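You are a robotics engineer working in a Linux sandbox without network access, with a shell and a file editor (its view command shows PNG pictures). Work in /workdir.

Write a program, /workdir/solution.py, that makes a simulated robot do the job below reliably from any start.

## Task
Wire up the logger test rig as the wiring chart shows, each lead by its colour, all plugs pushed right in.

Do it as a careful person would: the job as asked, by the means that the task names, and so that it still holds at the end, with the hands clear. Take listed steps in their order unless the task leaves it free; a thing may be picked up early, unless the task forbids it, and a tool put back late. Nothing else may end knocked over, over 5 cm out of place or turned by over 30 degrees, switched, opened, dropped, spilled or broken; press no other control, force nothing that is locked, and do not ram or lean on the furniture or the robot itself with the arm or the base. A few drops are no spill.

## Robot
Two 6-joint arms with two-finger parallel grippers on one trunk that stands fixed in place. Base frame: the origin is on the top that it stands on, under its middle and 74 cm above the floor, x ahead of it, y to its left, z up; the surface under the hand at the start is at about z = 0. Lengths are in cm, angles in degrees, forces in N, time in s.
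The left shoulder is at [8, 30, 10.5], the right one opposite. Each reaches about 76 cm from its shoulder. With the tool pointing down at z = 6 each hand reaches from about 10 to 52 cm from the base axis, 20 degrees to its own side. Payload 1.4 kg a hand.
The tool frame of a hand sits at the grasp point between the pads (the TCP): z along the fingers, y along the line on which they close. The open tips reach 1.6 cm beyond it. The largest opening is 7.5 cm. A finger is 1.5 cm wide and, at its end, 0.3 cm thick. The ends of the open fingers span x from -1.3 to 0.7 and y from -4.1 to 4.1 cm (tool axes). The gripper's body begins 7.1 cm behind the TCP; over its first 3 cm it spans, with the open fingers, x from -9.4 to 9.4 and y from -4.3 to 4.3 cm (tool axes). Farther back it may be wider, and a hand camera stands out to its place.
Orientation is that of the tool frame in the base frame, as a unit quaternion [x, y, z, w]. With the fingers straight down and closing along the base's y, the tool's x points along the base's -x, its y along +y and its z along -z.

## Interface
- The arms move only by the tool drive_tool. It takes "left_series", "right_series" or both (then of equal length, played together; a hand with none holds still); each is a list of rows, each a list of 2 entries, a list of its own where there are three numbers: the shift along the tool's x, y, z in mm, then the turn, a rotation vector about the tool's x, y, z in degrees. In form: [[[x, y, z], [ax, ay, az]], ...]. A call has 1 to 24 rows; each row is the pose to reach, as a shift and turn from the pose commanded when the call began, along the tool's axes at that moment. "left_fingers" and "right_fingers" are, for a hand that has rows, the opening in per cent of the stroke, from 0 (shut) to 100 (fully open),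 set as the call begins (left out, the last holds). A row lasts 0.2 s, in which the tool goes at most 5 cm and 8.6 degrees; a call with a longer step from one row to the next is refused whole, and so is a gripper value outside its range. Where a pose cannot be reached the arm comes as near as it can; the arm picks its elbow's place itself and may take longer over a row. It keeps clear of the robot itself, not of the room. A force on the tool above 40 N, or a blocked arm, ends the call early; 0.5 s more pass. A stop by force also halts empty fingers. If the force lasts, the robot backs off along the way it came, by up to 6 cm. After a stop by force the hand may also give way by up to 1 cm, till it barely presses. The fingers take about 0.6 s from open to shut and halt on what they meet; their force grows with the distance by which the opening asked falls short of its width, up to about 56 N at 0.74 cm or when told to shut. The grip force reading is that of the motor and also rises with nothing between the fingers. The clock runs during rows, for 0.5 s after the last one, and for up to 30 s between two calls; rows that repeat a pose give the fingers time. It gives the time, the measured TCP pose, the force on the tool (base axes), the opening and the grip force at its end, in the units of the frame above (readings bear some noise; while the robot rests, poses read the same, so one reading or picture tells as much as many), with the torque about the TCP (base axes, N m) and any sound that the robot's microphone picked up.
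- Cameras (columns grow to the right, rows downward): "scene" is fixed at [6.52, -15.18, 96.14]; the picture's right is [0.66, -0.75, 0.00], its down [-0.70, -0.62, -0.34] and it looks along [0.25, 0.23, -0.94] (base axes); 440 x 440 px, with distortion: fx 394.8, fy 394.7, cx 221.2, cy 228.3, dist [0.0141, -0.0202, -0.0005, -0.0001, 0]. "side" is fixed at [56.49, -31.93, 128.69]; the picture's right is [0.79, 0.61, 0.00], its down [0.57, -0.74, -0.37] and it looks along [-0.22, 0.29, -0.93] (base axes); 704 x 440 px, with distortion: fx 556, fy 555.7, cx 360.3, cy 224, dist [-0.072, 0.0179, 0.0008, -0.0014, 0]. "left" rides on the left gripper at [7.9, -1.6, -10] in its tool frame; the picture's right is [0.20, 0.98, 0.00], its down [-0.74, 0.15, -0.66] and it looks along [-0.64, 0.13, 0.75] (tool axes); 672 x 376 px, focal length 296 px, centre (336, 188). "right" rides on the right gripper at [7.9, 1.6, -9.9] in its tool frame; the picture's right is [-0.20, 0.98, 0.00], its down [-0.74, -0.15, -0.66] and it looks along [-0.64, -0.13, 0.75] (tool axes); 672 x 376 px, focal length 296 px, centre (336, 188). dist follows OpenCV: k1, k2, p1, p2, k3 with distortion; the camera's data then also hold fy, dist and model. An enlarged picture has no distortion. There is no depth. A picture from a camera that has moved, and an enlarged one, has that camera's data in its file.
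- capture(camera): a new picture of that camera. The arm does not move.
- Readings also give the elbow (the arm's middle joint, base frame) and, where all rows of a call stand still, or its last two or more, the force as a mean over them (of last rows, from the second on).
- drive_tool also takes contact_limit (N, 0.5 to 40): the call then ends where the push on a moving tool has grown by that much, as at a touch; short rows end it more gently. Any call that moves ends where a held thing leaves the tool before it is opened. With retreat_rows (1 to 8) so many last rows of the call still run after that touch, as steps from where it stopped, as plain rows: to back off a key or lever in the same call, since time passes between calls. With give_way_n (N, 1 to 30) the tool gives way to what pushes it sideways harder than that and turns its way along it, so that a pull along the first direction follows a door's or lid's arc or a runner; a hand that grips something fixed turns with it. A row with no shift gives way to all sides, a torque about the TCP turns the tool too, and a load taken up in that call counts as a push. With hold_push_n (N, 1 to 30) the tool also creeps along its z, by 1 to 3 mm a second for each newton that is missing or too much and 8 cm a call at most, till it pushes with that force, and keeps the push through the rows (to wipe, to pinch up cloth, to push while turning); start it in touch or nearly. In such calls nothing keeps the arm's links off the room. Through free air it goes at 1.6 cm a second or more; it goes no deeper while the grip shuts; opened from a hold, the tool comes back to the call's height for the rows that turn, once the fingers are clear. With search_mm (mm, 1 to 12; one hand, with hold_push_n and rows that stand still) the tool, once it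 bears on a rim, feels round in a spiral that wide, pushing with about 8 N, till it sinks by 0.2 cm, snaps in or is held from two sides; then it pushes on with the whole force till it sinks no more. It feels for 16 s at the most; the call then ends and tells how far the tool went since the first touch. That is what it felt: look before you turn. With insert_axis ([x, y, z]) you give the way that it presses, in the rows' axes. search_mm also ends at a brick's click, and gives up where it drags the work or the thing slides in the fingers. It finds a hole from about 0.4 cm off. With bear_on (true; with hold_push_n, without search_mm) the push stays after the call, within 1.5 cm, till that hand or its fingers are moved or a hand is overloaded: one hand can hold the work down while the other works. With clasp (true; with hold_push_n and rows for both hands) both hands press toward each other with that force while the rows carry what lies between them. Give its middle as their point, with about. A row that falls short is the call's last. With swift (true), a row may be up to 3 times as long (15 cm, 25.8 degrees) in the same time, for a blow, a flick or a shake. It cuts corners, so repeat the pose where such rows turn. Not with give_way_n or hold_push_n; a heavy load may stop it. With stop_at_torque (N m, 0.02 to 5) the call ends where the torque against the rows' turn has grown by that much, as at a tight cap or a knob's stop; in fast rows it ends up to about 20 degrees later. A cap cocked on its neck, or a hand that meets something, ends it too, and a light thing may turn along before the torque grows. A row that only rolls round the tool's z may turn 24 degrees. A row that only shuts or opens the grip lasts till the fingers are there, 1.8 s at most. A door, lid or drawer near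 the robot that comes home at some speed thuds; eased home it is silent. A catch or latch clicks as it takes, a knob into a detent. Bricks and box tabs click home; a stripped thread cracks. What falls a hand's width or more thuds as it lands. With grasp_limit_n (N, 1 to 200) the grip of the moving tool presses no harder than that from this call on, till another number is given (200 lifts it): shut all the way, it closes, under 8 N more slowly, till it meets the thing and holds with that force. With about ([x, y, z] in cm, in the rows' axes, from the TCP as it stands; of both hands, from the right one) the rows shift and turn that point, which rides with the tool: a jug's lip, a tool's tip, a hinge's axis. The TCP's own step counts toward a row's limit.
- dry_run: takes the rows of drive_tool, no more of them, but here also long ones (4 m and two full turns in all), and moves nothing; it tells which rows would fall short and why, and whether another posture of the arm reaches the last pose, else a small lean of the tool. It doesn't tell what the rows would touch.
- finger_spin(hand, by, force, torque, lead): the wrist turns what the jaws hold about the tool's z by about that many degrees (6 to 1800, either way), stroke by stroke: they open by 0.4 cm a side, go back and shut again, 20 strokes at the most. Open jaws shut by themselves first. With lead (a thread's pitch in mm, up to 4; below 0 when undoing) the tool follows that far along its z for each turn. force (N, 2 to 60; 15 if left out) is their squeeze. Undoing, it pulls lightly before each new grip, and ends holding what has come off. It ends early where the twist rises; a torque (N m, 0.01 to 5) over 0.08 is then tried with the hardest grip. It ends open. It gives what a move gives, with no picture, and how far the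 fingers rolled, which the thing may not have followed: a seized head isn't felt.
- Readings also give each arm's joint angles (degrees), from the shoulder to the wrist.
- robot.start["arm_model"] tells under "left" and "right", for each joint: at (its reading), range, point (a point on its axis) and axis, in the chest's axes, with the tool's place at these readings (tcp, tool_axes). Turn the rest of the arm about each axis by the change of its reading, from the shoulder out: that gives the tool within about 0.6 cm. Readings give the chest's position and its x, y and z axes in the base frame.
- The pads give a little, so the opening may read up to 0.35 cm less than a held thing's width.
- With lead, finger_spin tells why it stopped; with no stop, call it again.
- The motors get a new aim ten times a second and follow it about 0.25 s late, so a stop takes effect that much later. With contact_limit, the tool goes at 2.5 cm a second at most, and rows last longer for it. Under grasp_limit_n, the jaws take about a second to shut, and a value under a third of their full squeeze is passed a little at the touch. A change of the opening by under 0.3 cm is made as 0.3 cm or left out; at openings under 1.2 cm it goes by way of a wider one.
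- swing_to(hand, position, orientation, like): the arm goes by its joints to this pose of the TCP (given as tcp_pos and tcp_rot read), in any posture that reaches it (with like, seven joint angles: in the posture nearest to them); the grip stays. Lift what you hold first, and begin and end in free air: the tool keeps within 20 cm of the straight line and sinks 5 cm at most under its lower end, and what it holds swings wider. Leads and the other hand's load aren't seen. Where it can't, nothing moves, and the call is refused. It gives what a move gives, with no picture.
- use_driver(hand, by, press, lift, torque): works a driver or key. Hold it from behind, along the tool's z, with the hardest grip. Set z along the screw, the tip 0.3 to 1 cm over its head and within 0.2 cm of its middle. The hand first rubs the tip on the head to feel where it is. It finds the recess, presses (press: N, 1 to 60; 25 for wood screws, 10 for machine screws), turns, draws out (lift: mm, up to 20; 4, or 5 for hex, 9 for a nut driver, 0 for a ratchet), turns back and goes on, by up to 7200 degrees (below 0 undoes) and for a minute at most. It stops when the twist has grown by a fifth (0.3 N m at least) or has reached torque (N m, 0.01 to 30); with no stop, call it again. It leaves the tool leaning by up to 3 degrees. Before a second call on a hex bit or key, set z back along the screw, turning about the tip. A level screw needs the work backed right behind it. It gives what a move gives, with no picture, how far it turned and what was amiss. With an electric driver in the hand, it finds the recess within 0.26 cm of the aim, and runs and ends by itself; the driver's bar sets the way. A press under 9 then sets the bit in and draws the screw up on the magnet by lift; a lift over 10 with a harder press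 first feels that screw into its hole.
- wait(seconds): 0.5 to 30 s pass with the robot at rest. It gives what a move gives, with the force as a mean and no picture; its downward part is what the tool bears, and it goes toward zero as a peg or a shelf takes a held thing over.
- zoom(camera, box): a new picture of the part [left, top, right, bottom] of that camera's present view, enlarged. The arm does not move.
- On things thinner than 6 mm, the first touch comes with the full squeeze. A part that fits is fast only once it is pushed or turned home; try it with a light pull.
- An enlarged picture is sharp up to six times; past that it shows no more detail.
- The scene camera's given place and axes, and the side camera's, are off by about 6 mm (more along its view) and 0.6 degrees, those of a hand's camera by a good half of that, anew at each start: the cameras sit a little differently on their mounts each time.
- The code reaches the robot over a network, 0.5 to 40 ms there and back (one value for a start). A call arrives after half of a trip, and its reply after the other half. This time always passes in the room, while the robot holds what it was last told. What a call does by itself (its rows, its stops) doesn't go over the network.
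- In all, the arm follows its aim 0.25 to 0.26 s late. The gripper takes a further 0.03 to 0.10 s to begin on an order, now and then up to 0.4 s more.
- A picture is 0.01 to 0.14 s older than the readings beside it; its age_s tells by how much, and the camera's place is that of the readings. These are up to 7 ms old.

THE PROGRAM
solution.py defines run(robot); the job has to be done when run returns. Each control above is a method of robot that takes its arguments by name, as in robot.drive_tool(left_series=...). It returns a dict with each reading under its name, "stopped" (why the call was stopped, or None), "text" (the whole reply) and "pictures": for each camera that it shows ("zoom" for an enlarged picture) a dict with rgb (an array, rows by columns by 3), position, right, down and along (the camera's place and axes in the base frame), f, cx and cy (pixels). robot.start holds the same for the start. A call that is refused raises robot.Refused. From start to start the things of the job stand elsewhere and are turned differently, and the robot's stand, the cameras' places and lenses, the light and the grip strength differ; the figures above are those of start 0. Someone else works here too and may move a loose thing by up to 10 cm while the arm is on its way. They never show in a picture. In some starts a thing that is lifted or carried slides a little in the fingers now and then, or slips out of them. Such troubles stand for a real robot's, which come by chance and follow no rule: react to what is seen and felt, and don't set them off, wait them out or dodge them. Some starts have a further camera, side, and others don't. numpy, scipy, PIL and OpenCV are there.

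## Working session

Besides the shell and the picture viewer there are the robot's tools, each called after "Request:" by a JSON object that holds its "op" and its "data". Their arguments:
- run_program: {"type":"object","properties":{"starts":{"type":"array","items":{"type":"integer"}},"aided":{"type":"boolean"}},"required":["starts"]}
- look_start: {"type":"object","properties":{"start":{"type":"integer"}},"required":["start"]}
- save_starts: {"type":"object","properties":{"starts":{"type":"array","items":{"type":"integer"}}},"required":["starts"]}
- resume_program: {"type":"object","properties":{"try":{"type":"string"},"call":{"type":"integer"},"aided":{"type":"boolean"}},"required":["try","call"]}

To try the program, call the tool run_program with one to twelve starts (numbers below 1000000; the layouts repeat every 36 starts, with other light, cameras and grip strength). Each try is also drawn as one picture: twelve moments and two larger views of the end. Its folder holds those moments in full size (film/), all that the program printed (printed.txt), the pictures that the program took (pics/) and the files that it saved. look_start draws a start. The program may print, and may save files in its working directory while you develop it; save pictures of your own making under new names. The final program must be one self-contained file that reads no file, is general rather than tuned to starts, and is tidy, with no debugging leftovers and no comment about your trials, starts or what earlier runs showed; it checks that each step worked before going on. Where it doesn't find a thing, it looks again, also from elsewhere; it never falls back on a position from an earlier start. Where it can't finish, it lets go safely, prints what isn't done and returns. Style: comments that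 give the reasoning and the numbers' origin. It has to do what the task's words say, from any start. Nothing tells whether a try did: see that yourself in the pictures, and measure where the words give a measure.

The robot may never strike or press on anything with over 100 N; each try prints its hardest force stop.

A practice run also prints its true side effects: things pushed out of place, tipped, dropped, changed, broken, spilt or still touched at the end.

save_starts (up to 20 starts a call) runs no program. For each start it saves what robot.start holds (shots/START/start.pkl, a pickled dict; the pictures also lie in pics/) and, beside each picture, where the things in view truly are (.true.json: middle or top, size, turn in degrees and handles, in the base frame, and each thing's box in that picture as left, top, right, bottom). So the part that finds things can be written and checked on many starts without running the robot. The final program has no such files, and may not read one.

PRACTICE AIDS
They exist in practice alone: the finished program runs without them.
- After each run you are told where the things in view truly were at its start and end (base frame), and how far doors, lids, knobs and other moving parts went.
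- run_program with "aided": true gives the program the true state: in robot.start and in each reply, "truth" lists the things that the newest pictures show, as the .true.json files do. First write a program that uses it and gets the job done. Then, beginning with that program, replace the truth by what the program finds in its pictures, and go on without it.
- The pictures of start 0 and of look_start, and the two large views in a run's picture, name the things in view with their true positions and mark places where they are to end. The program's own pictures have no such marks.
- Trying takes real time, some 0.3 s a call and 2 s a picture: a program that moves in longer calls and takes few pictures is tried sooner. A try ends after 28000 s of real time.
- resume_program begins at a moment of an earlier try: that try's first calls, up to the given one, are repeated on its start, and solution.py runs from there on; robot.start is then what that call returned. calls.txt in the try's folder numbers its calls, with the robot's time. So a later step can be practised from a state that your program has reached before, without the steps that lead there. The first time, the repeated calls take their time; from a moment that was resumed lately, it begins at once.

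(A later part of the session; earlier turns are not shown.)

Request:
{"op": "run_program", "data": {"starts": [197,223,184,212,202,182,183,185,186,188,189,191], "aided": true}}

```text
start 197: the program ran to its end; ended at 958 s after 891 calls; force stops 0; side effects: none; picture: runs/045_start197/film.png
truly, at the start (base frame, cm): red patch lead middle [19.0, 18.0, 0.3]; red patch plug middle [28.7, 22.8, 0.6], turned -71.0 degrees; red patch plug middle [29.0, 19.3, 0.6], turned -73.0 degrees; black patch lead middle [20.9, 1.3, 0.3]; black patch plug middle [29.9, 6.8, 0.6], turned -65.0 degrees; black patch plug middle [30.6, 4.1, 0.6], turned -63.0 degrees; blue patch lead middle [34.8, 34.9, 0.3]; blue patch plug middle [45.1, 36.9, 0.6], turned -90.0 degrees; blue patch plug middle [45.1, 32.9, 0.6], turned -90.0 degrees; yellow patch lead middle [23.9, 13.4, 0.4]; yellow patch plug middle [34.1, 15.4, 0.6], turned -90.0 degrees; yellow patch plug middle [34.1, 11.4, 0.6], turned -90.0 degrees; green patch lead middle [23.9, -28.6, 0.3]; green patch plug middle [32.4, -22.4, 0.6], turned -65.0 degrees; green patch plug middle [34.1, -26.1, 0.6], turned -65.0 degrees; orange patch lead middle [23.8, -3.4, 0.3]
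truly, at the end (base frame, cm): red patch lead middle [31.4, 14.4, 3.3]; red patch plug middle [38.4, 26.8, 4.6], turned -88.0 degrees; red patch plug middle [39.0, 8.4, 4.6], turned -88.0 degrees; black patch lead middle [33.5, 9.9, 4.1]; black patch plug middle [38.5, 23.4, 4.6], turned -87.0 degrees; black patch plug middle [39.1, 5.0, 4.6], turned -88.0 degrees; blue patch lead middle [30.5, 9.5, 4.0]; blue patch plug middle [39.1, 1.6, 4.6], turned -89.0 degrees; blue patch plug middle [38.7, 17.6, 4.6], turned -88.0 degrees; yellow patch lead middle [30.5, 7.6, 2.5]; yellow patch plug middle [38.8, 14.2, 4.6], turned -88.0 degrees; yellow patch plug middle [39.2, -1.7, 4.6], turned -89.0 degrees; green patch lead middle [30.4, -14.8, 3.1]; green patch plug middle [39.3, -5.2, 4.6], turned -88.0 degrees; green patch plug middle [39.8, -21.2, 4.6], turned -88.0 degrees; orange patch lead middle [34.1, -7.5, 4.1]
All 14 plugs are right in.

start 223: the program ran to its end; ended at 1133 s after 1079 calls; force stops 0; side effects: none; picture: runs/045_start223/film.png
truly, at the start (base frame, cm): red patch lead middle [22.3, 29.3, 0.3]; red patch plug middle [32.6, 28.2, 0.6], turned -104.0 degrees; red patch plug middle [31.6, 24.5, 0.6], turned -107.0 degrees; black patch lead middle [30.2, 11.2, 0.3]; black patch plug middle [40.8, 11.4, 0.6], turned -99.0 degrees; black patch plug middle [40.0, 7.4, 0.6], turned -104.0 degrees; blue patch lead middle [20.2, 34.3, 0.4]; blue patch plug middle [30.5, 36.2, 0.6], turned -89.0 degrees; blue patch plug middle [30.6, 32.3, 0.6], turned -94.0 degrees; yellow patch lead middle [29.4, 15.2, 0.3]; yellow patch plug middle [38.7, 19.6, 0.6], turned -77.0 degrees; yellow patch plug middle [40.1, 15.8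, 0.6], turned -81.0 degrees; green patch lead middle [21.7, -8.6, 0.3]; green patch plug middle [32.1, -7.1, 0.6], turned -93.0 degrees; green patch plug middle [31.9, -11.1, 0.6], turned -93.0 degrees; orange patch lead middle [30.5, 0.4, 0.3]
truly, at the end (base frame, cm): red patch lead middle [36.0, 31.6, 2.3]; red patch plug middle [44.7, 40.7, 4.6], turned -89.0 degrees; red patch plug middle [44.9, 22.3, 4.6], turned -90.0 degrees; black patch lead middle [37.3, 26.3, 3.0]; black patch plug middle [45.0, 18.9, 4.6], turned -89.0 degrees; black patch plug middle [44.8, 37.3, 4.6], turned -89.0 degrees; blue patch lead middle [36.1, 24.1, 3.3]; blue patch plug middle [45.0, 15.5, 4.6], turned -90.0 degrees; blue patch plug middle [44.8, 31.5, 4.6], turned -89.0 degrees; yellow patch lead middle [37.1, 20.0, 3.1]; yellow patch plug middle [44.9, 28.1, 4.6], turned 91.0 degrees; yellow patch plug middle [45.1, 12.1, 4.6], turned 90.0 degrees; green patch lead middle [35.9, -0.1, 2.9]; green patch plug middle [45.1, 8.7, 4.6], turned -89.0 degrees; green patch plug middle [45.3, -7.3, 4.6], turned -89.0 degrees; orange patch lead middle [35.4, 0.7, 2.4]
All 14 plugs are right in.

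start 184: the program ran to its end; ended at 851 s after 820 calls; force stops 0; side effects: none; picture: runs/045_start184/film.png
truly, at the start (base frame, cm): red patch lead middle [14.6, 13.5, 0.3]; red patch plug middle [24.7, 16.5, 0.6], turned -85.0 degrees; red patch plug middle [25.0, 12.5, 0.6], turned -85.0 degrees; black patch lead middle [26.6, 0.8, 0.3]; black patch plug middle [37.0, 2.3, 0.6], turned -93.0 degrees; black patch plug middle [36.8, -1.7, 0.6], turned -93.0 degrees; blue patch lead middle [19.6, 28.0, 0.3]; blue patch plug middle [30.1, 28.1, 0.6], turned -100.0 degrees; blue patch plug middle [29.4, 24.2, 0.6], turned -100.0 degrees; yellow patch lead middle [26.6, 10.9, 0.3]; yellow patch plug middle [36.6, 14.7, 0.6], turned -99.0 degrees; yellow patch plug middle [36.0, 10.7, 0.6], turned -99.0 degrees; green patch lead middle [18.5, -26.4, 0.3]; green patch plug middle [28.5, -23.2, 0.6], turned -83.0 degrees; green patch plug middle [29.0, -27.2, 0.6], turned -83.0 degrees; orange patch lead middle [23.8, -6.1, 0.3]
truly, at the end (base frame, cm): red patch lead middle [31.4, 20.2, 3.4]; red patch plug middle [40.5, 30.1, 4.6], turned -89.0 degrees; red patch plug middle [40.5, 11.7, 4.6], turned -90.0 degrees; black patch lead middle [34.0, 16.8, 3.8]; black patch plug middle [40.6, 8.3, 4.6], turned -90.0 degrees; black patch plug middle [40.5, 26.7, 4.6], turned -90.0 degrees; blue patch lead middle [31.9, 13.2, 4.1]; blue patch plug middle [40.6, 4.9, 4.6], turned -90.0 degrees; blue patch plug middle [40.5, 20.9, 4.6], turned -90.0 degrees; yellow patch lead middle [33.6, 11.6, 3.1]; yellow patch plug middle [40.5, 17.5, 4.6], turned -90.0 degrees; yellow patch plug middle [40.6, 1.5, 4.6], turned -90.0 degrees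; green patch lead middle [32.6, -9.9, 3.4]; green patch plug middle [40.6, -17.9, 4.6], turned -90.0 degrees; green patch plug middle [40.6, -1.9, 4.6], turned -90.0 degrees; orange patch lead middle [30.7, -10.0, 2.4]
All 14 plugs are right in.

start 212: the program ran to its end; ended at 877 s after 840 calls; force stops 0; side effects: none; picture: runs/045_start212/film.png
truly, at the start (base frame, cm): red patch lead middle [19.0, 34.8, 0.3]; red patch plug middle [29.4, 34.8, 0.6], turned -101.0 degrees; red patch plug middle [28.7, 30.9, 0.6], turned -101.0 degrees; black patch lead middle [21.1, 11.9, 0.3]; black patch plug middle [30.3, 17.0, 0.6], turned -72.0 degrees; black patch plug middle [31.5, 13.2, 0.6], turned -74.0 degrees; blue patch lead middle [32.0, 45.6, 0.3]; blue patch plug middle [41.8, 49.5, 0.6], turned -79.0 degrees; blue patch plug middle [42.5, 45.5, 0.6], turned -79.0 degrees; yellow patch lead middle [21.1, 23.7, 0.3]; yellow patch plug middle [31.3, 26.0, 0.6], turned -88.0 degrees; yellow patch plug middle [31.5, 22.0, 0.6], turned -88.0 degrees; green patch lead middle [23.8, -18.1, 0.3]; green patch plug middle [32.6, -12.4, 0.6], turned -68.0 degrees; green patch plug middle [34.1, -16.1, 0.6], turned -68.0 degrees; orange patch lead middle [22.7, 7.1, 0.3]
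truly, at the end (base frame, cm): red patch lead middle [28.7, 28.3, 2.5]; red patch plug middle [37.6, 37.5, 4.6], turned -90.0 degrees; red patch plug middle [37.6, 19.2, 4.6], turned -90.0 degrees; black patch lead middle [33.1, 20.5, 4.0]; black patch plug middle [37.6, 15.7, 4.6], turned -90.0 degrees; black patch plug middle [37.6, 34.1, 4.6], turned -88.0 degrees; blue patch lead middle [29.4, 20.4, 3.4]; blue patch plug middle [37.6, 12.4, 4.6], turned -90.0 degrees; blue patch plug middle [37.6, 28.3, 4.6], turned -90.0 degrees; yellow patch lead middle [28.9, 15.8, 3.7]; yellow patch plug middle [37.6, 24.9, 4.6], turned -89.0 degrees; yellow patch plug middle [37.6, 9.0, 4.6], turned -90.0 degrees; green patch lead middle [28.3, -3.4, 2.9]; green patch plug middle [37.6, 5.5, 4.6], turned -89.0 degrees; green patch plug middle [37.7, -10.5, 4.6], turned -90.0 degrees; orange patch lead middle [33.1, 3.4, 4.2]
All 14 plugs are right in.

start 202: the program ran to its end; ended at 967 s after 907 calls; force stops 0; side effects: none; picture: runs/045_start202/film.png
truly, at the start (base frame, cm): red patch lead middle [28.7, 22.7, 0.3]; red patch plug middle [39.3, 23.6, 0.6], turned -103.0 degrees; red patch plug middle [38.4, 19.7, 0.6], turned -103.0 degrees; black patch lead middle [26.1, 5.5, 0.3]; black patch plug middle [36.4, 7.8, 0.6], turned -88.0 degrees; black patch plug middle [36.5, 3.8, 0.6], turned -88.0 degrees; blue patch lead middle [22.5, 27.5, 0.3]; blue patch plug middle [32.9, 29.4, 0.6], turned -91.0 degrees; blue patch plug middle [32.8, 25.4, 0.6], turned -91.0 degrees; yellow patch lead middle [28.4, 13.6, 0.3]; yellow patch plug middle [38.6, 16.2, 0.6], turned -87.0 degrees; yellow patch plug middle [38.8, 12.2,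 0.6], turned -87.0 degrees; green patch lead middle [25.9, -22.4, 0.3]; green patch plug middle [35.3, -17.7, 0.6], turned -74.0 degrees; green patch plug middle [36.3, -21.5, 0.6], turned -74.0 degrees; orange patch lead middle [25.3, -5.0, 0.3]
truly, at the end (base frame, cm): red patch lead middle [34.1, 23.6, 2.6]; red patch plug middle [42.7, 33.6, 4.6], turned -88.0 degrees; red patch plug middle [43.3, 15.2, 4.6], turned -88.0 degrees; black patch lead middle [35.1, 20.6, 3.1]; black patch plug middle [43.5, 11.9, 4.6], turned -88.0 degrees; black patch plug middle [42.8, 30.2, 4.6], turned -87.0 degrees; blue patch lead middle [34.6, 18.6, 3.1]; blue patch plug middle [43.0, 24.4, 4.6], turned -88.0 degrees; blue patch plug middle [43.6, 8.5, 4.6], turned -88.0 degrees; yellow patch lead middle [34.2, 12.7, 2.4]; yellow patch plug middle [43.1, 21.0, 4.6], turned -88.0 degrees; yellow patch plug middle [43.7, 5.1, 4.6], turned -88.0 degrees; green patch lead middle [35.7, -7.0, 3.5]; green patch plug middle [44.5, -14.3, 4.6], turned -88.0 degrees; green patch plug middle [43.9, 1.6, 4.6], turned -88.0 degrees; orange patch lead middle [34.2, -5.6, 3.0]
All 14 plugs are right in.

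start 182: the program ran to its end; ended at 1085 s after 1037 calls; force stops 0; side effects: none; picture: runs/045_start182/film.png
truly, at the start (base frame, cm): red patch lead middle [21.3, 16.9, 0.3]; red patch plug middle [31.8, 17.4, 0.6], turned -97.0 degrees; red patch plug middle [31.4, 14.6, 0.6], turned -94.0 degrees; black patch lead middle [19.2, 0.7, 0.3]; black patch plug middle [29.5, 2.8, 0.6], turned -90.0 degrees; black patch plug middle [29.6, -1.2, 0.6], turned -90.0 degrees; blue patch lead middle [20.0, 20.8, 0.3]; blue patch plug middle [30.4, 22.7, 0.6], turned -68.0 degrees; yellow patch lead middle [22.1, 8.5, 0.3]; yellow patch plug middle [32.2, 10.4, 0.6], turned -91.0 degrees; yellow patch plug middle [32.6, 6.5, 0.6], turned -93.0 degrees; green patch lead middle [21.7, -29.6, 1.1]; green patch plug middle [31.5, -25.6, 0.6], turned -70.0 degrees; green patch plug middle [31.8, -29.0, 0.6], turned -82.0 degrees; orange patch lead middle [20.3, -10.8, 0.3]; orange patch plug middle [29.8, -6.2, 0.6], turned -75.0 degrees
truly, at the end (base frame, cm): red patch lead middle [30.0, 10.4, 3.0]; red patch plug middle [37.4, 21.6, 4.6], turned -86.0 degrees; red patch plug middle [38.6, 3.2, 4.6], turned -86.0 degrees; black patch lead middle [34.7, 3.7, 4.2]; black patch plug middle [37.6, 18.1, 4.6], turned -84.0 degrees; black patch plug middle [38.8, -0.2, 4.6], turned -85.0 degrees; blue patch lead middle [29.8, 5.5, 3.7]; blue patch plug middle [39.0, -3.5, 4.6], turned -86.0 degrees; blue patch plug middle [38.0, 12.4, 4.6], turned -86.0 degrees; yellow patch lead middle [29.6, 1.0, 2.2]; yellow patch plug middle [38.2, 9.0, 4.6], turned -86.0 degrees; yellow patch plug middle [39.2, -6.9, 4.6], turned -88.0 degrees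; green patch lead middle [30.8, -20.0, 3.1]; green patch plug middle [39.5, -10.3, 4.6], turned -85.0 degrees; green patch plug middle [40.5, -26.3, 4.6], turned -86.0 degrees; orange patch lead middle [30.0, -19.1, 3.2]
All 14 plugs are right in.

start 183: the program ran to its end; ended at 896 s after 854 calls; force stops 0; side effects: none; picture: runs/045_start183/film.png
truly, at the start (base frame, cm): red patch lead middle [15.6, 13.5, 0.3]; red patch plug middle [25.3, 17.4, 0.6], turned -79.0 degrees; red patch plug middle [26.1, 13.4, 0.6], turned -79.0 degrees; black patch lead middle [26.1, -2.7, 0.3]; black patch plug middle [35.9, 1.1, 0.6], turned -80.0 degrees; black patch plug middle [36.6, -2.8, 0.6], turned -80.0 degrees; blue patch lead middle [23.2, 29.4, 0.3]; blue patch plug middle [33.3, 26.4, 0.6], turned -118.0 degrees; blue patch plug middle [31.4, 22.9, 0.6], turned -118.0 degrees; yellow patch lead middle [24.4, 10.6, 0.3]; yellow patch plug middle [35.1, 12.1, 0.6], turned -112.0 degrees; yellow patch plug middle [33.6, 8.4, 0.6], turned -112.0 degrees; green patch lead middle [17.8, -26.6, 0.3]; green patch plug middle [27.5, -22.5, 0.6], turned -78.0 degrees; green patch plug middle [28.3, -26.4, 0.6], turned -78.0 degrees; orange patch lead middle [23.4, -10.6, 0.3]
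truly, at the end (base frame, cm): red patch lead middle [31.5, 14.6, 3.2]; red patch plug middle [40.4, 24.8, 4.6], turned -89.0 degrees; red patch plug middle [40.6, 6.4, 4.6], turned -90.0 degrees; black patch lead middle [31.6, 11.8, 2.5]; black patch plug middle [40.5, 21.4, 4.6], turned -89.0 degrees; black patch plug middle [40.6, 3.0, 4.6], turned -90.0 degrees; blue patch lead middle [32.7, 7.8, 3.3]; blue patch plug middle [40.6, -0.4, 4.6], turned -90.0 degrees; blue patch plug middle [40.5, 15.6, 4.6], turned -89.0 degrees; yellow patch lead middle [31.6, 3.2, 2.3]; yellow patch plug middle [40.5, 12.2, 4.6], turned -89.0 degrees; yellow patch plug middle [40.6, -3.8, 4.6], turned -90.0 degrees; green patch lead middle [31.4, -15.7, 3.0]; green patch plug middle [40.7, -7.2, 4.6], turned -89.0 degrees; green patch plug middle [40.8, -23.2, 4.6], turned -90.0 degrees; orange patch lead middle [30.9, -15.6, 2.4]
All 14 plugs are right in.

start 185: the program ran to its end; ended at 1007 s after 961 calls; force stops 0; side effects: none; picture: runs/045_start185/film.png
truly, at the start (base frame, cm): red patch lead middle [29.8, 14.2, 0.3]; red patch plug middle [40.3, 14.2, 0.6], turned -101.0 degrees; red patch plug middle [39.6, 10.3, 0.6], turned -101.0 degrees; black patch lead middle [26.4, -6.8, 0.3]; black patch plug middle [36.5, -3.8, 0.6], turned -85.0 degrees; black patch plug middle [36.8, -7.8, 0.6], turned -85.0 degrees; blue patch lead middle [26.4, 24.3, 0.3]; blue patch plug middle [36.9, 24.7, 0.6], turned -99.0 degrees; blue patch plug middle [36.3, 20.7, 0.6], turned -99.0 degrees; yellow patch lead middle [31.2, 3.7, 0.3]; yellow patch plug middle [41.7, 4.2, 0.6], turned -99.0 degrees; yellow patch plug middle [41.1, 0.2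, 0.6], turned -99.0 degrees; green patch lead middle [30.6, -34.8, 0.3]; green patch plug middle [40.5, -31.1, 0.6], turned -81.0 degrees; green patch plug middle [41.1, -35.1, 0.6], turned -81.0 degrees; orange patch lead middle [30.4, -15.7, 0.3]
truly, at the end (base frame, cm): red patch lead middle [37.1, 9.6, 2.6]; red patch plug middle [45.8, 19.5, 4.6], turned -90.0 degrees; red patch plug middle [45.7, 1.1, 4.6], turned -91.0 degrees; black patch lead middle [36.7, 7.0, 2.5]; black patch plug middle [45.8, 16.1, 4.6], turned -90.0 degrees; black patch plug middle [45.6, -2.3, 4.6], turned -91.0 degrees; blue patch lead middle [37.5, 2.4, 3.5]; blue patch plug middle [45.6, -5.7, 4.6], turned -91.0 degrees; blue patch plug middle [45.8, 10.3, 4.6], turned -90.0 degrees; yellow patch lead middle [38.2, -0.4, 2.9]; yellow patch plug middle [45.6, -9.1, 4.6], turned -91.0 degrees; yellow patch plug middle [45.7, 6.9, 4.6], turned -90.0 degrees; green patch lead middle [36.9, -20.6, 2.9]; green patch plug middle [45.4, -28.5, 4.6], turned -91.0 degrees; green patch plug middle [45.5, -12.5, 4.6], turned -90.0 degrees; orange patch lead middle [35.6, -19.4, 2.7]
All 14 plugs are right in.

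start 186: the program ran to its end; ended at 990 s after 944 calls; force stops 0; side effects: none; picture: runs/045_start186/film.png
truly, at the start (base frame, cm): red patch lead middle [26.2, 15.9, 0.3]; red patch plug middle [37.6, 18.4, 0.6], turned -83.0 degrees; red patch plug middle [35.1, 14.4, 0.6], turned -77.0 degrees; black patch lead middle [27.9, -2.7, 0.3]; black patch plug middle [37.3, 1.9, 0.6], turned -75.0 degrees; black patch plug middle [38.4, -2.0, 0.6], turned -75.0 degrees; blue patch lead middle [26.7, 29.4, 0.3]; blue patch plug middle [37.0, 31.4, 0.6], turned -90.0 degrees; blue patch plug middle [37.0, 27.4, 0.6], turned -90.0 degrees; yellow patch lead middle [27.6, 11.2, 0.4]; yellow patch plug middle [37.1, 10.5, 0.6], turned -111.0 degrees; yellow patch plug middle [38.0, 6.9, 0.6], turned -105.0 degrees; green patch lead middle [42.1, -30.7, 0.3]; green patch plug middle [52.5, -29.1, 0.6], turned -92.0 degrees; green patch plug middle [52.4, -33.1, 0.6], turned -92.0 degrees; orange patch lead middle [28.1, -9.6, 0.3]
truly, at the end (base frame, cm): red patch lead middle [34.6, 17.5, 2.5]; red patch plug middle [43.1, 27.2, 4.6], turned -88.0 degrees; red patch plug middle [43.6, 8.9, 4.6], turned -89.0 degrees; black patch lead middle [34.5, 15.2, 2.6]; black patch plug middle [43.2, 23.8, 4.6], turned -89.0 degrees; black patch plug middle [43.6, 5.5, 4.6], turned -89.0 degrees; blue patch lead middle [35.1, 10.0, 3.8]; blue patch plug middle [43.7, 2.1, 4.6], turned -89.0 degrees; blue patch plug middle [43.3, 18.0, 4.6], turned -88.0 degrees; yellow patch lead middle [34.4, 6.5, 2.3]; yellow patch plug middle [43.4, 14.6, 4.6], turned -88.0 degrees; yellow patch plug middle [43.8, -1.3, 4.6], turned -89.0 degrees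; green patch lead middle [35.3, -13.5, 3.6]; green patch plug middle [44.3, -20.7, 4.6], turned -89.0 degrees; green patch plug middle [43.9, -4.8, 4.6], turned -88.0 degrees; orange patch lead middle [34.2, -12.2, 2.6]
All 14 plugs are right in.

start 188: the program ran to its end; ended at 890 s after 835 calls; force stops 0; side effects: none; picture: runs/045_start188/film.png
truly, at the start (base frame, cm): red patch lead middle [22.7, 29.7, 0.3]; red patch plug middle [33.1, 28.6, 0.6], turned -107.0 degrees; red patch plug middle [31.9, 24.8, 0.6], turned -107.0 degrees; black patch lead middle [19.0, 10.1, 0.3]; black patch plug middle [29.3, 12.3, 0.6], turned -89.0 degrees; black patch plug middle [29.3, 8.3, 0.6], turned -89.0 degrees; blue patch lead middle [25.9, 42.8, 0.3]; blue patch plug middle [36.0, 39.8, 0.6], turned -118.0 degrees; blue patch plug middle [34.1, 36.2, 0.6], turned -118.0 degrees; yellow patch lead middle [24.3, 17.6, 0.3]; yellow patch plug middle [34.6, 19.6, 0.6], turned -90.0 degrees; yellow patch plug middle [34.6, 15.6, 0.6], turned -90.0 degrees; green patch lead middle [26.7, -24.4, 0.3]; green patch plug middle [35.9, -19.5, 0.6], turned -72.0 degrees; green patch plug middle [37.2, -23.3, 0.6], turned -72.0 degrees; orange patch lead middle [25.2, 3.8, 0.3]
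truly, at the end (base frame, cm): red patch lead middle [30.8, 26.8, 2.5]; red patch plug middle [39.4, 36.8, 4.6], turned -89.0 degrees; red patch plug middle [39.6, 18.4, 4.6], turned -90.0 degrees; black patch lead middle [30.6, 24.8, 2.5]; black patch plug middle [39.4, 33.4, 4.6], turned -90.0 degrees; black patch plug middle [39.6, 15.0, 4.6], turned -90.0 degrees; blue patch lead middle [31.3, 19.6, 3.3]; blue patch plug middle [39.6, 11.6, 4.6], turned -90.0 degrees; blue patch plug middle [39.5, 27.6, 4.6], turned -89.0 degrees; yellow patch lead middle [30.4, 16.0, 2.3]; yellow patch plug middle [39.5, 24.2, 4.6], turned -89.0 degrees; yellow patch plug middle [39.7, 8.2, 4.6], turned -90.0 degrees; green patch lead middle [31.6, -3.3, 3.4]; green patch plug middle [39.8, -11.2, 4.6], turned -90.0 degrees; green patch plug middle [39.7, 4.8, 4.6], turned -89.0 degrees; orange patch lead middle [29.9, -3.1, 2.5]
All 14 plugs are right in.

start 189: the program ran to its end; ended at 890 s after 843 calls; force stops 0; side effects: none; picture: runs/045_start189/film.png
truly, at the start (base frame, cm): red patch lead middle [27.0, 12.2, 0.3]; red patch plug middle [37.1, 15.0, 0.6], turned -86.0 degrees; red patch plug middle [37.4, 11.0, 0.6], turned -86.0 degrees; black patch lead middle [28.3, -3.5, 0.3]; black patch plug middle [38.8, -3.6, 0.6], turned -102.0 degrees; black patch plug middle [38.0, -7.5, 0.6], turned -102.0 degrees; blue patch lead middle [30.2, 20.3, 0.3]; blue patch plug middle [38.5, 26.7, 0.6], turned -64.0 degrees; blue patch plug middle [40.3, 23.1, 0.6], turned -64.0 degrees; yellow patch lead middle [30.3, 3.6, 0.3]; yellow patch plug middle [40.7, 4.3, 0.6], turned -97.0 degrees; yellow patch plug middle [40.2, 0.3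, 0.6], turned -97.0 degrees; green patch lead middle [29.9, -36.4, 0.3]; green patch plug middle [39.8, -32.8, 0.6], turned -81.0 degrees; green patch plug middle [40.4, -36.8, 0.6], turned -81.0 degrees; orange patch lead middle [30.3, -15.0, 0.3]
truly, at the end (base frame, cm): red patch lead middle [35.9, 12.4, 2.5]; red patch plug middle [44.8, 22.2, 4.6], turned -90.0 degrees; red patch plug middle [44.5, 3.8, 4.6], turned -91.0 degrees; black patch lead middle [35.7, 10.4, 2.5]; black patch plug middle [44.7, 18.8, 4.6], turned -91.0 degrees; black patch plug middle [44.5, 0.4, 4.6], turned -91.0 degrees; blue patch lead middle [36.4, 5.1, 3.3]; blue patch plug middle [44.4, -3.0, 4.6], turned -91.0 degrees; blue patch plug middle [44.6, 13.0, 4.6], turned -90.0 degrees; yellow patch lead middle [35.3, 1.7, 2.3]; yellow patch plug middle [44.6, 9.6, 4.6], turned -91.0 degrees; yellow patch plug middle [44.4, -6.4, 4.6], turned -91.0 degrees; green patch lead middle [36.1, -17.7, 3.3]; green patch plug middle [44.2, -25.8, 4.6], turned -91.0 degrees; green patch plug middle [44.4, -9.8, 4.6], turned -90.0 degrees; orange patch lead middle [34.4, -17.9, 2.3]
All 14 plugs are right in.

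start 191: the program ran to its end; ended at 925 s after 883 calls; force stops 0; side effects: none; picture: runs/045_start191/film.png
truly, at the start (base frame, cm): red patch lead middle [29.3, 13.9, 0.3]; red patch plug middle [39.1, 17.8, 0.6], turned -79.0 degrees; red patch plug middle [39.8, 13.8, 0.6], turned -79.0 degrees; black patch lead middle [24.1, 1.5, 0.3]; black patch plug middle [34.4, 0.7, 0.6], turned -100.0 degrees; black patch plug middle [33.7, -2.8, 0.6], turned -109.0 degrees; blue patch lead middle [25.4, 22.0, 0.3]; blue patch plug middle [35.1, 26.1, 0.6], turned -78.0 degrees; blue patch plug middle [35.9, 22.1, 0.6], turned -78.0 degrees; yellow patch lead middle [21.9, 8.6, 0.3]; yellow patch plug middle [33.3, 8.9, 0.6], turned -93.0 degrees; yellow patch plug middle [30.6, 6.0, 0.6], turned -87.0 degrees; green patch lead middle [27.4, -32.3, 0.3]; green patch plug middle [36.6, -27.2, 0.6], turned -73.0 degrees; green patch plug middle [37.8, -31.1, 0.6], turned -73.0 degrees; orange patch lead middle [28.9, -8.6, 0.4]
truly, at the end (base frame, cm): red patch lead middle [36.1, 18.6, 2.8]; red patch plug middle [44.7, 29.6, 4.6], turned -90.0 degrees; red patch plug middle [44.5, 11.2, 4.6], turned -90.0 degrees; black patch lead middle [36.3, 16.9, 3.9]; black patch plug middle [44.5, 7.8, 4.6], turned -91.0 degrees; black patch plug middle [44.7, 26.2, 4.6], turned -90.0 degrees; blue patch lead middle [35.6, 13.8, 2.8]; blue patch plug middle [44.6, 20.4, 4.6], turned -90.0 degrees; blue patch plug middle [44.4, 4.4, 4.6], turned -91.0 degrees; yellow patch lead middle [35.9, 7.8, 2.6]; yellow patch plug middle [44.6, 17.0, 4.6], turned -90.0 degrees; yellow patch plug middle [44.4, 1.0, 4.6], turned -91.0 degrees; green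 patch lead middle [36.3, -10.2, 3.3]; green patch plug middle [44.2, -18.4, 4.6], turned -91.0 degrees; green patch plug middle [44.4, -2.4, 4.6], turned -90.0 degrees; orange patch lead middle [34.5, -10.5, 2.3]
All 14 plugs are right in.
```

```bash
cd /workdir/dev; cat > s2.sh <<'E'
#!/bin/bash
for d in ../runs/$1_start*; do echo "== $(basename $d) $(awk '/ inspect /{if ($6>0.55 && $5<1.255 && $7>0.4) s=s" "$3"_"$4":"$5} END{print substr(s,1,150)}' $d/notes.txt)"; grep -E " (TROUBLE|untangle|knotted|MISS|slid)| round (1[0-3]|[0-9])$" $d/notes.txt | sed -e 's/  */ /g' | cut -c1-100 | head -14; done
E
chmod +x s2.sh; ./s2.sh 045
```

```text
== 045_start182  SUPPLY_GND:1.24 LOGGER_GND:1.24 LOGGER_GND:1.25 LOGGER_SCL:1.25 LOGGER_GND:1.23 SUPPLY_GND:1.25 LOGGER_SCL:1.25 LOGGER_SCL:1.25
630 TROUBLE yellow the plug is not seen clearly in the fingers
952 round 13
== 045_start183 
== 045_start184 
== 045_start185  LOGGER_GND:1.25 LOGGER_GND:1.22 LOGGER_GND:1.25 LOGGER_GND:1.24 LOGGER_GND:1.21 LOGGER_GND:1.25
892 round 13
== 045_start186  SENSOR_SDA:1.24 SENSOR_SDA:1.24 SENSOR_SDA:1.23 SENSOR_SDA:1.25 SENSOR_SDA:1.25 SENSOR_SDA:1.24 SENSOR_SDA:1.24 SENSOR_SDA:1.24
247 MISS 1.08 0.00 [-13.14 0.11 12.5 ]
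== 045_start188 
== 045_start189 
== 045_start191 
179 TROUBLE white the plug is not seen clearly in the fingers
== 045_start197  SUPPLY_GND:0.64 SUPPLY_GND:0.63 SUPPLY_GND:0.64
== 045_start202 
== 045_start212 
== 045_start223  LOGGER_PWR:0.67 LOGGER_PWR:0.66 LOGGER_PWR:0.66 LOGGER_PWR:1.24 LOGGER_PWR:1.23 LOGGER_PWR:1.24 LOGGER_PWR:1.24 LOGGER_PWR:1.24 LOGGER_PWR:1.23 LOGGE
319 TROUBLE yellow the fingers did not close on the plug alone
348 TROUBLE yellow stopped in row 2 (left hand): the held thing left the tool; the commanded pose is
1003 round 13
```

```bash
cd /workdir/dev; grep -E "(push|inspect SENSOR SDA|plan SENSOR SDA)" ../runs/045_start186/notes.txt | sed -e 's/  */ /g; s/\[ /[/g; s/ \]/]/g' | grep -B4 -A3 "SENSOR SDA" | cut -c1-90; echo; grep -E "(push|inspect LOGGER PWR|plan LOGGER PWR)" ../runs/045_start223/notes.txt | sed -e 's/  */ /g; s/\[ /[/g; s/ \]/]/g' | grep -B4 "LOGGER PWR" | cut -c1-90; python3 L.py 045_start186 3 0.62 $(grep "inspect SENSOR SDA" ../runs/045_start186/notes.txt | cut -d' ' -f1 | head -9 | paste -sd,)
```

```text
391 push (9, 11, 14, 14, 10, 8) [1.09 0.13 0.19] 
392 push (9, 13, 16, 16, 12, 8) [1.47 0.1 0.15] snap 
393 push (11, 14, 14, 10, 8) [1.49 0.09 0.22] 
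394 push (6, 3, 1, 0) [1.3 0.05 0.1] 
414 plan SENSOR SDA left plugging [35. 1.8 0. -16. 2.6] 0 cost 0.30 0.78
442 push (9, 11, 14, 14, 10, 8) [1.56 0.07 0.22] snap 
443 push (11, 14, 14, 10, 8) [1.55 0.07 0.24] 
444 push (6, 3, 1, 0) [1.36 0.04 0.1] 
449 inspect SENSOR SDA 1.24 0.79 1.00
452 inspect SENSOR SDA 1.24 0.80 1.00
455 inspect SENSOR SDA 1.23 0.80 1.00
462 push (9, 11, 14, 14, 10, 8) [1.41 0.07 0.1] 
463 push (9, 13, 16, 16, 12, 8) [1.4 0.09 0.09] 
464 push (9, 15, 18, 18, 14, 8) [1.39 0.08 0.09] 
465 push (6, 3, 1, 0) [1.23 0.05 -0.08] 
470 inspect SENSOR SDA 1.25 0.78 1.00
473 inspect SENSOR SDA 1.25 0.79 1.00
476 inspect SENSOR SDA 1.26 0.82 1.00
482 push (9, 11, 14, 14, 10, 8) [1.52 0.22 0.13] 
483 push (6, 3, 1, 0) [1.3 0.05 0.02] 
488 inspect SENSOR SDA 1.24 0.79 1.00
491 inspect SENSOR SDA 1.24 0.78 1.00
494 inspect SENSOR SDA 1.24 0.82 1.00
545 push (9, 11, 14, 14, 10, 8) [1.49 0.15 0.17] snap 
546 push (11, 14, 14, 10, 8) [1.49 0.16 0.2] 
547 push (6, 3, 1, 0) [1.32 0.06 0.11] 
--
882 push (9, 11, 14, 14, 10, 8) [0.99 -0.03 0.16] 
883 push (9, 13, 16, 16, 12, 8) [1.38 -0.07 0.15] snap 
884 push (11, 14, 14, 10, 8) [1.36 -0.05 0.14] 
885 push (6, 3, 1, 0) [1.2 -0.02 0.05] 
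900 inspect SENSOR SDA 1.27 0.77 1.00
903 inspect SENSOR SDA 1.29 0.82 1.00

134 push (6, 3, 1, 0) [1.28 -0.03 0.14] 
186 push (9, 11, 14, 14, 10, 8) [1.49 -0.08 0.17] snap 
187 push (11, 14, 14, 10, 8) [1.5 -0.08 0.2] 
188 push (6, 3, 1, 0) [1.31 -0.04 0.07] 
211 plan LOGGER PWR left plugging [35. 1.8 0. 0. 2.6] 0 cost 0.00 0.00
239 push (9, 11, 14, 14, 10, 8) [0.99 -0.01 0.17] 
240 push (9, 13, 16, 16, 12, 8) [1.02 0.03 0.19] 
241 push (9, 15, 18, 18, 14, 8) [1.01 0.04 0.19] 
242 push (6, 3, 1, 0) [0.78 0.01 0.11] 
247 inspect LOGGER PWR 0.67 0.76 0.99
250 inspect LOGGER PWR 0.66 0.76 1.00
253 inspect LOGGER PWR 0.66 0.74 1.00
261 push (9, 11, 14, 14, 10, 8) [1.11 0.07 0.19] 
262 push (9, 13, 16, 16, 12, 8) [1.54 0.25 0.22] snap 
263 push (11, 14, 14, 10, 8) [1.51 0.21 0.2] 
264 push (6, 3, 1, 0) [1.32 0.07 0.06] 
269 inspect LOGGER PWR 1.24 0.75 1.00
272 inspect LOGGER PWR 1.23 0.79 1.00
275 inspect LOGGER PWR 1.24 0.78 1.00
280 push (9, 11, 14, 14, 10, 8) [1.54 0.06 0.16] 
281 push (6, 3, 1, 0) [1.33 0.05 0.01] 
286 inspect LOGGER PWR 1.24 0.75 1.00
289 inspect LOGGER PWR 1.24 0.80 1.00
292 inspect LOGGER PWR 1.23 0.76 1.00
--
892 push (6, 3, 1, 0) [1.31 -0.14 0.12] 
940 push (9, 11, 14, 14, 10, 8) [1.48 -0.26 0.24] snap 
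941 push (11, 14, 14, 10, 8) [1.51 -0.3 0.25] 
942 push (6, 3, 1, 0) [1.27 -0.05 0.14] 
963 inspect LOGGER PWR 1.27 0.79 1.00
1020 push (9, 11, 14, 14, 10, 8) [1.49 0.15 0.12] 
1021 push (6, 3, 1, 0) [1.23 -0.08 0.] 
1044 inspect LOGGER PWR 1.26 0.78 1.00
1047 inspect LOGGER PWR 1.24 0.80 1.00
1050 inspect LOGGER PWR 1.26 0.76 1.00
```

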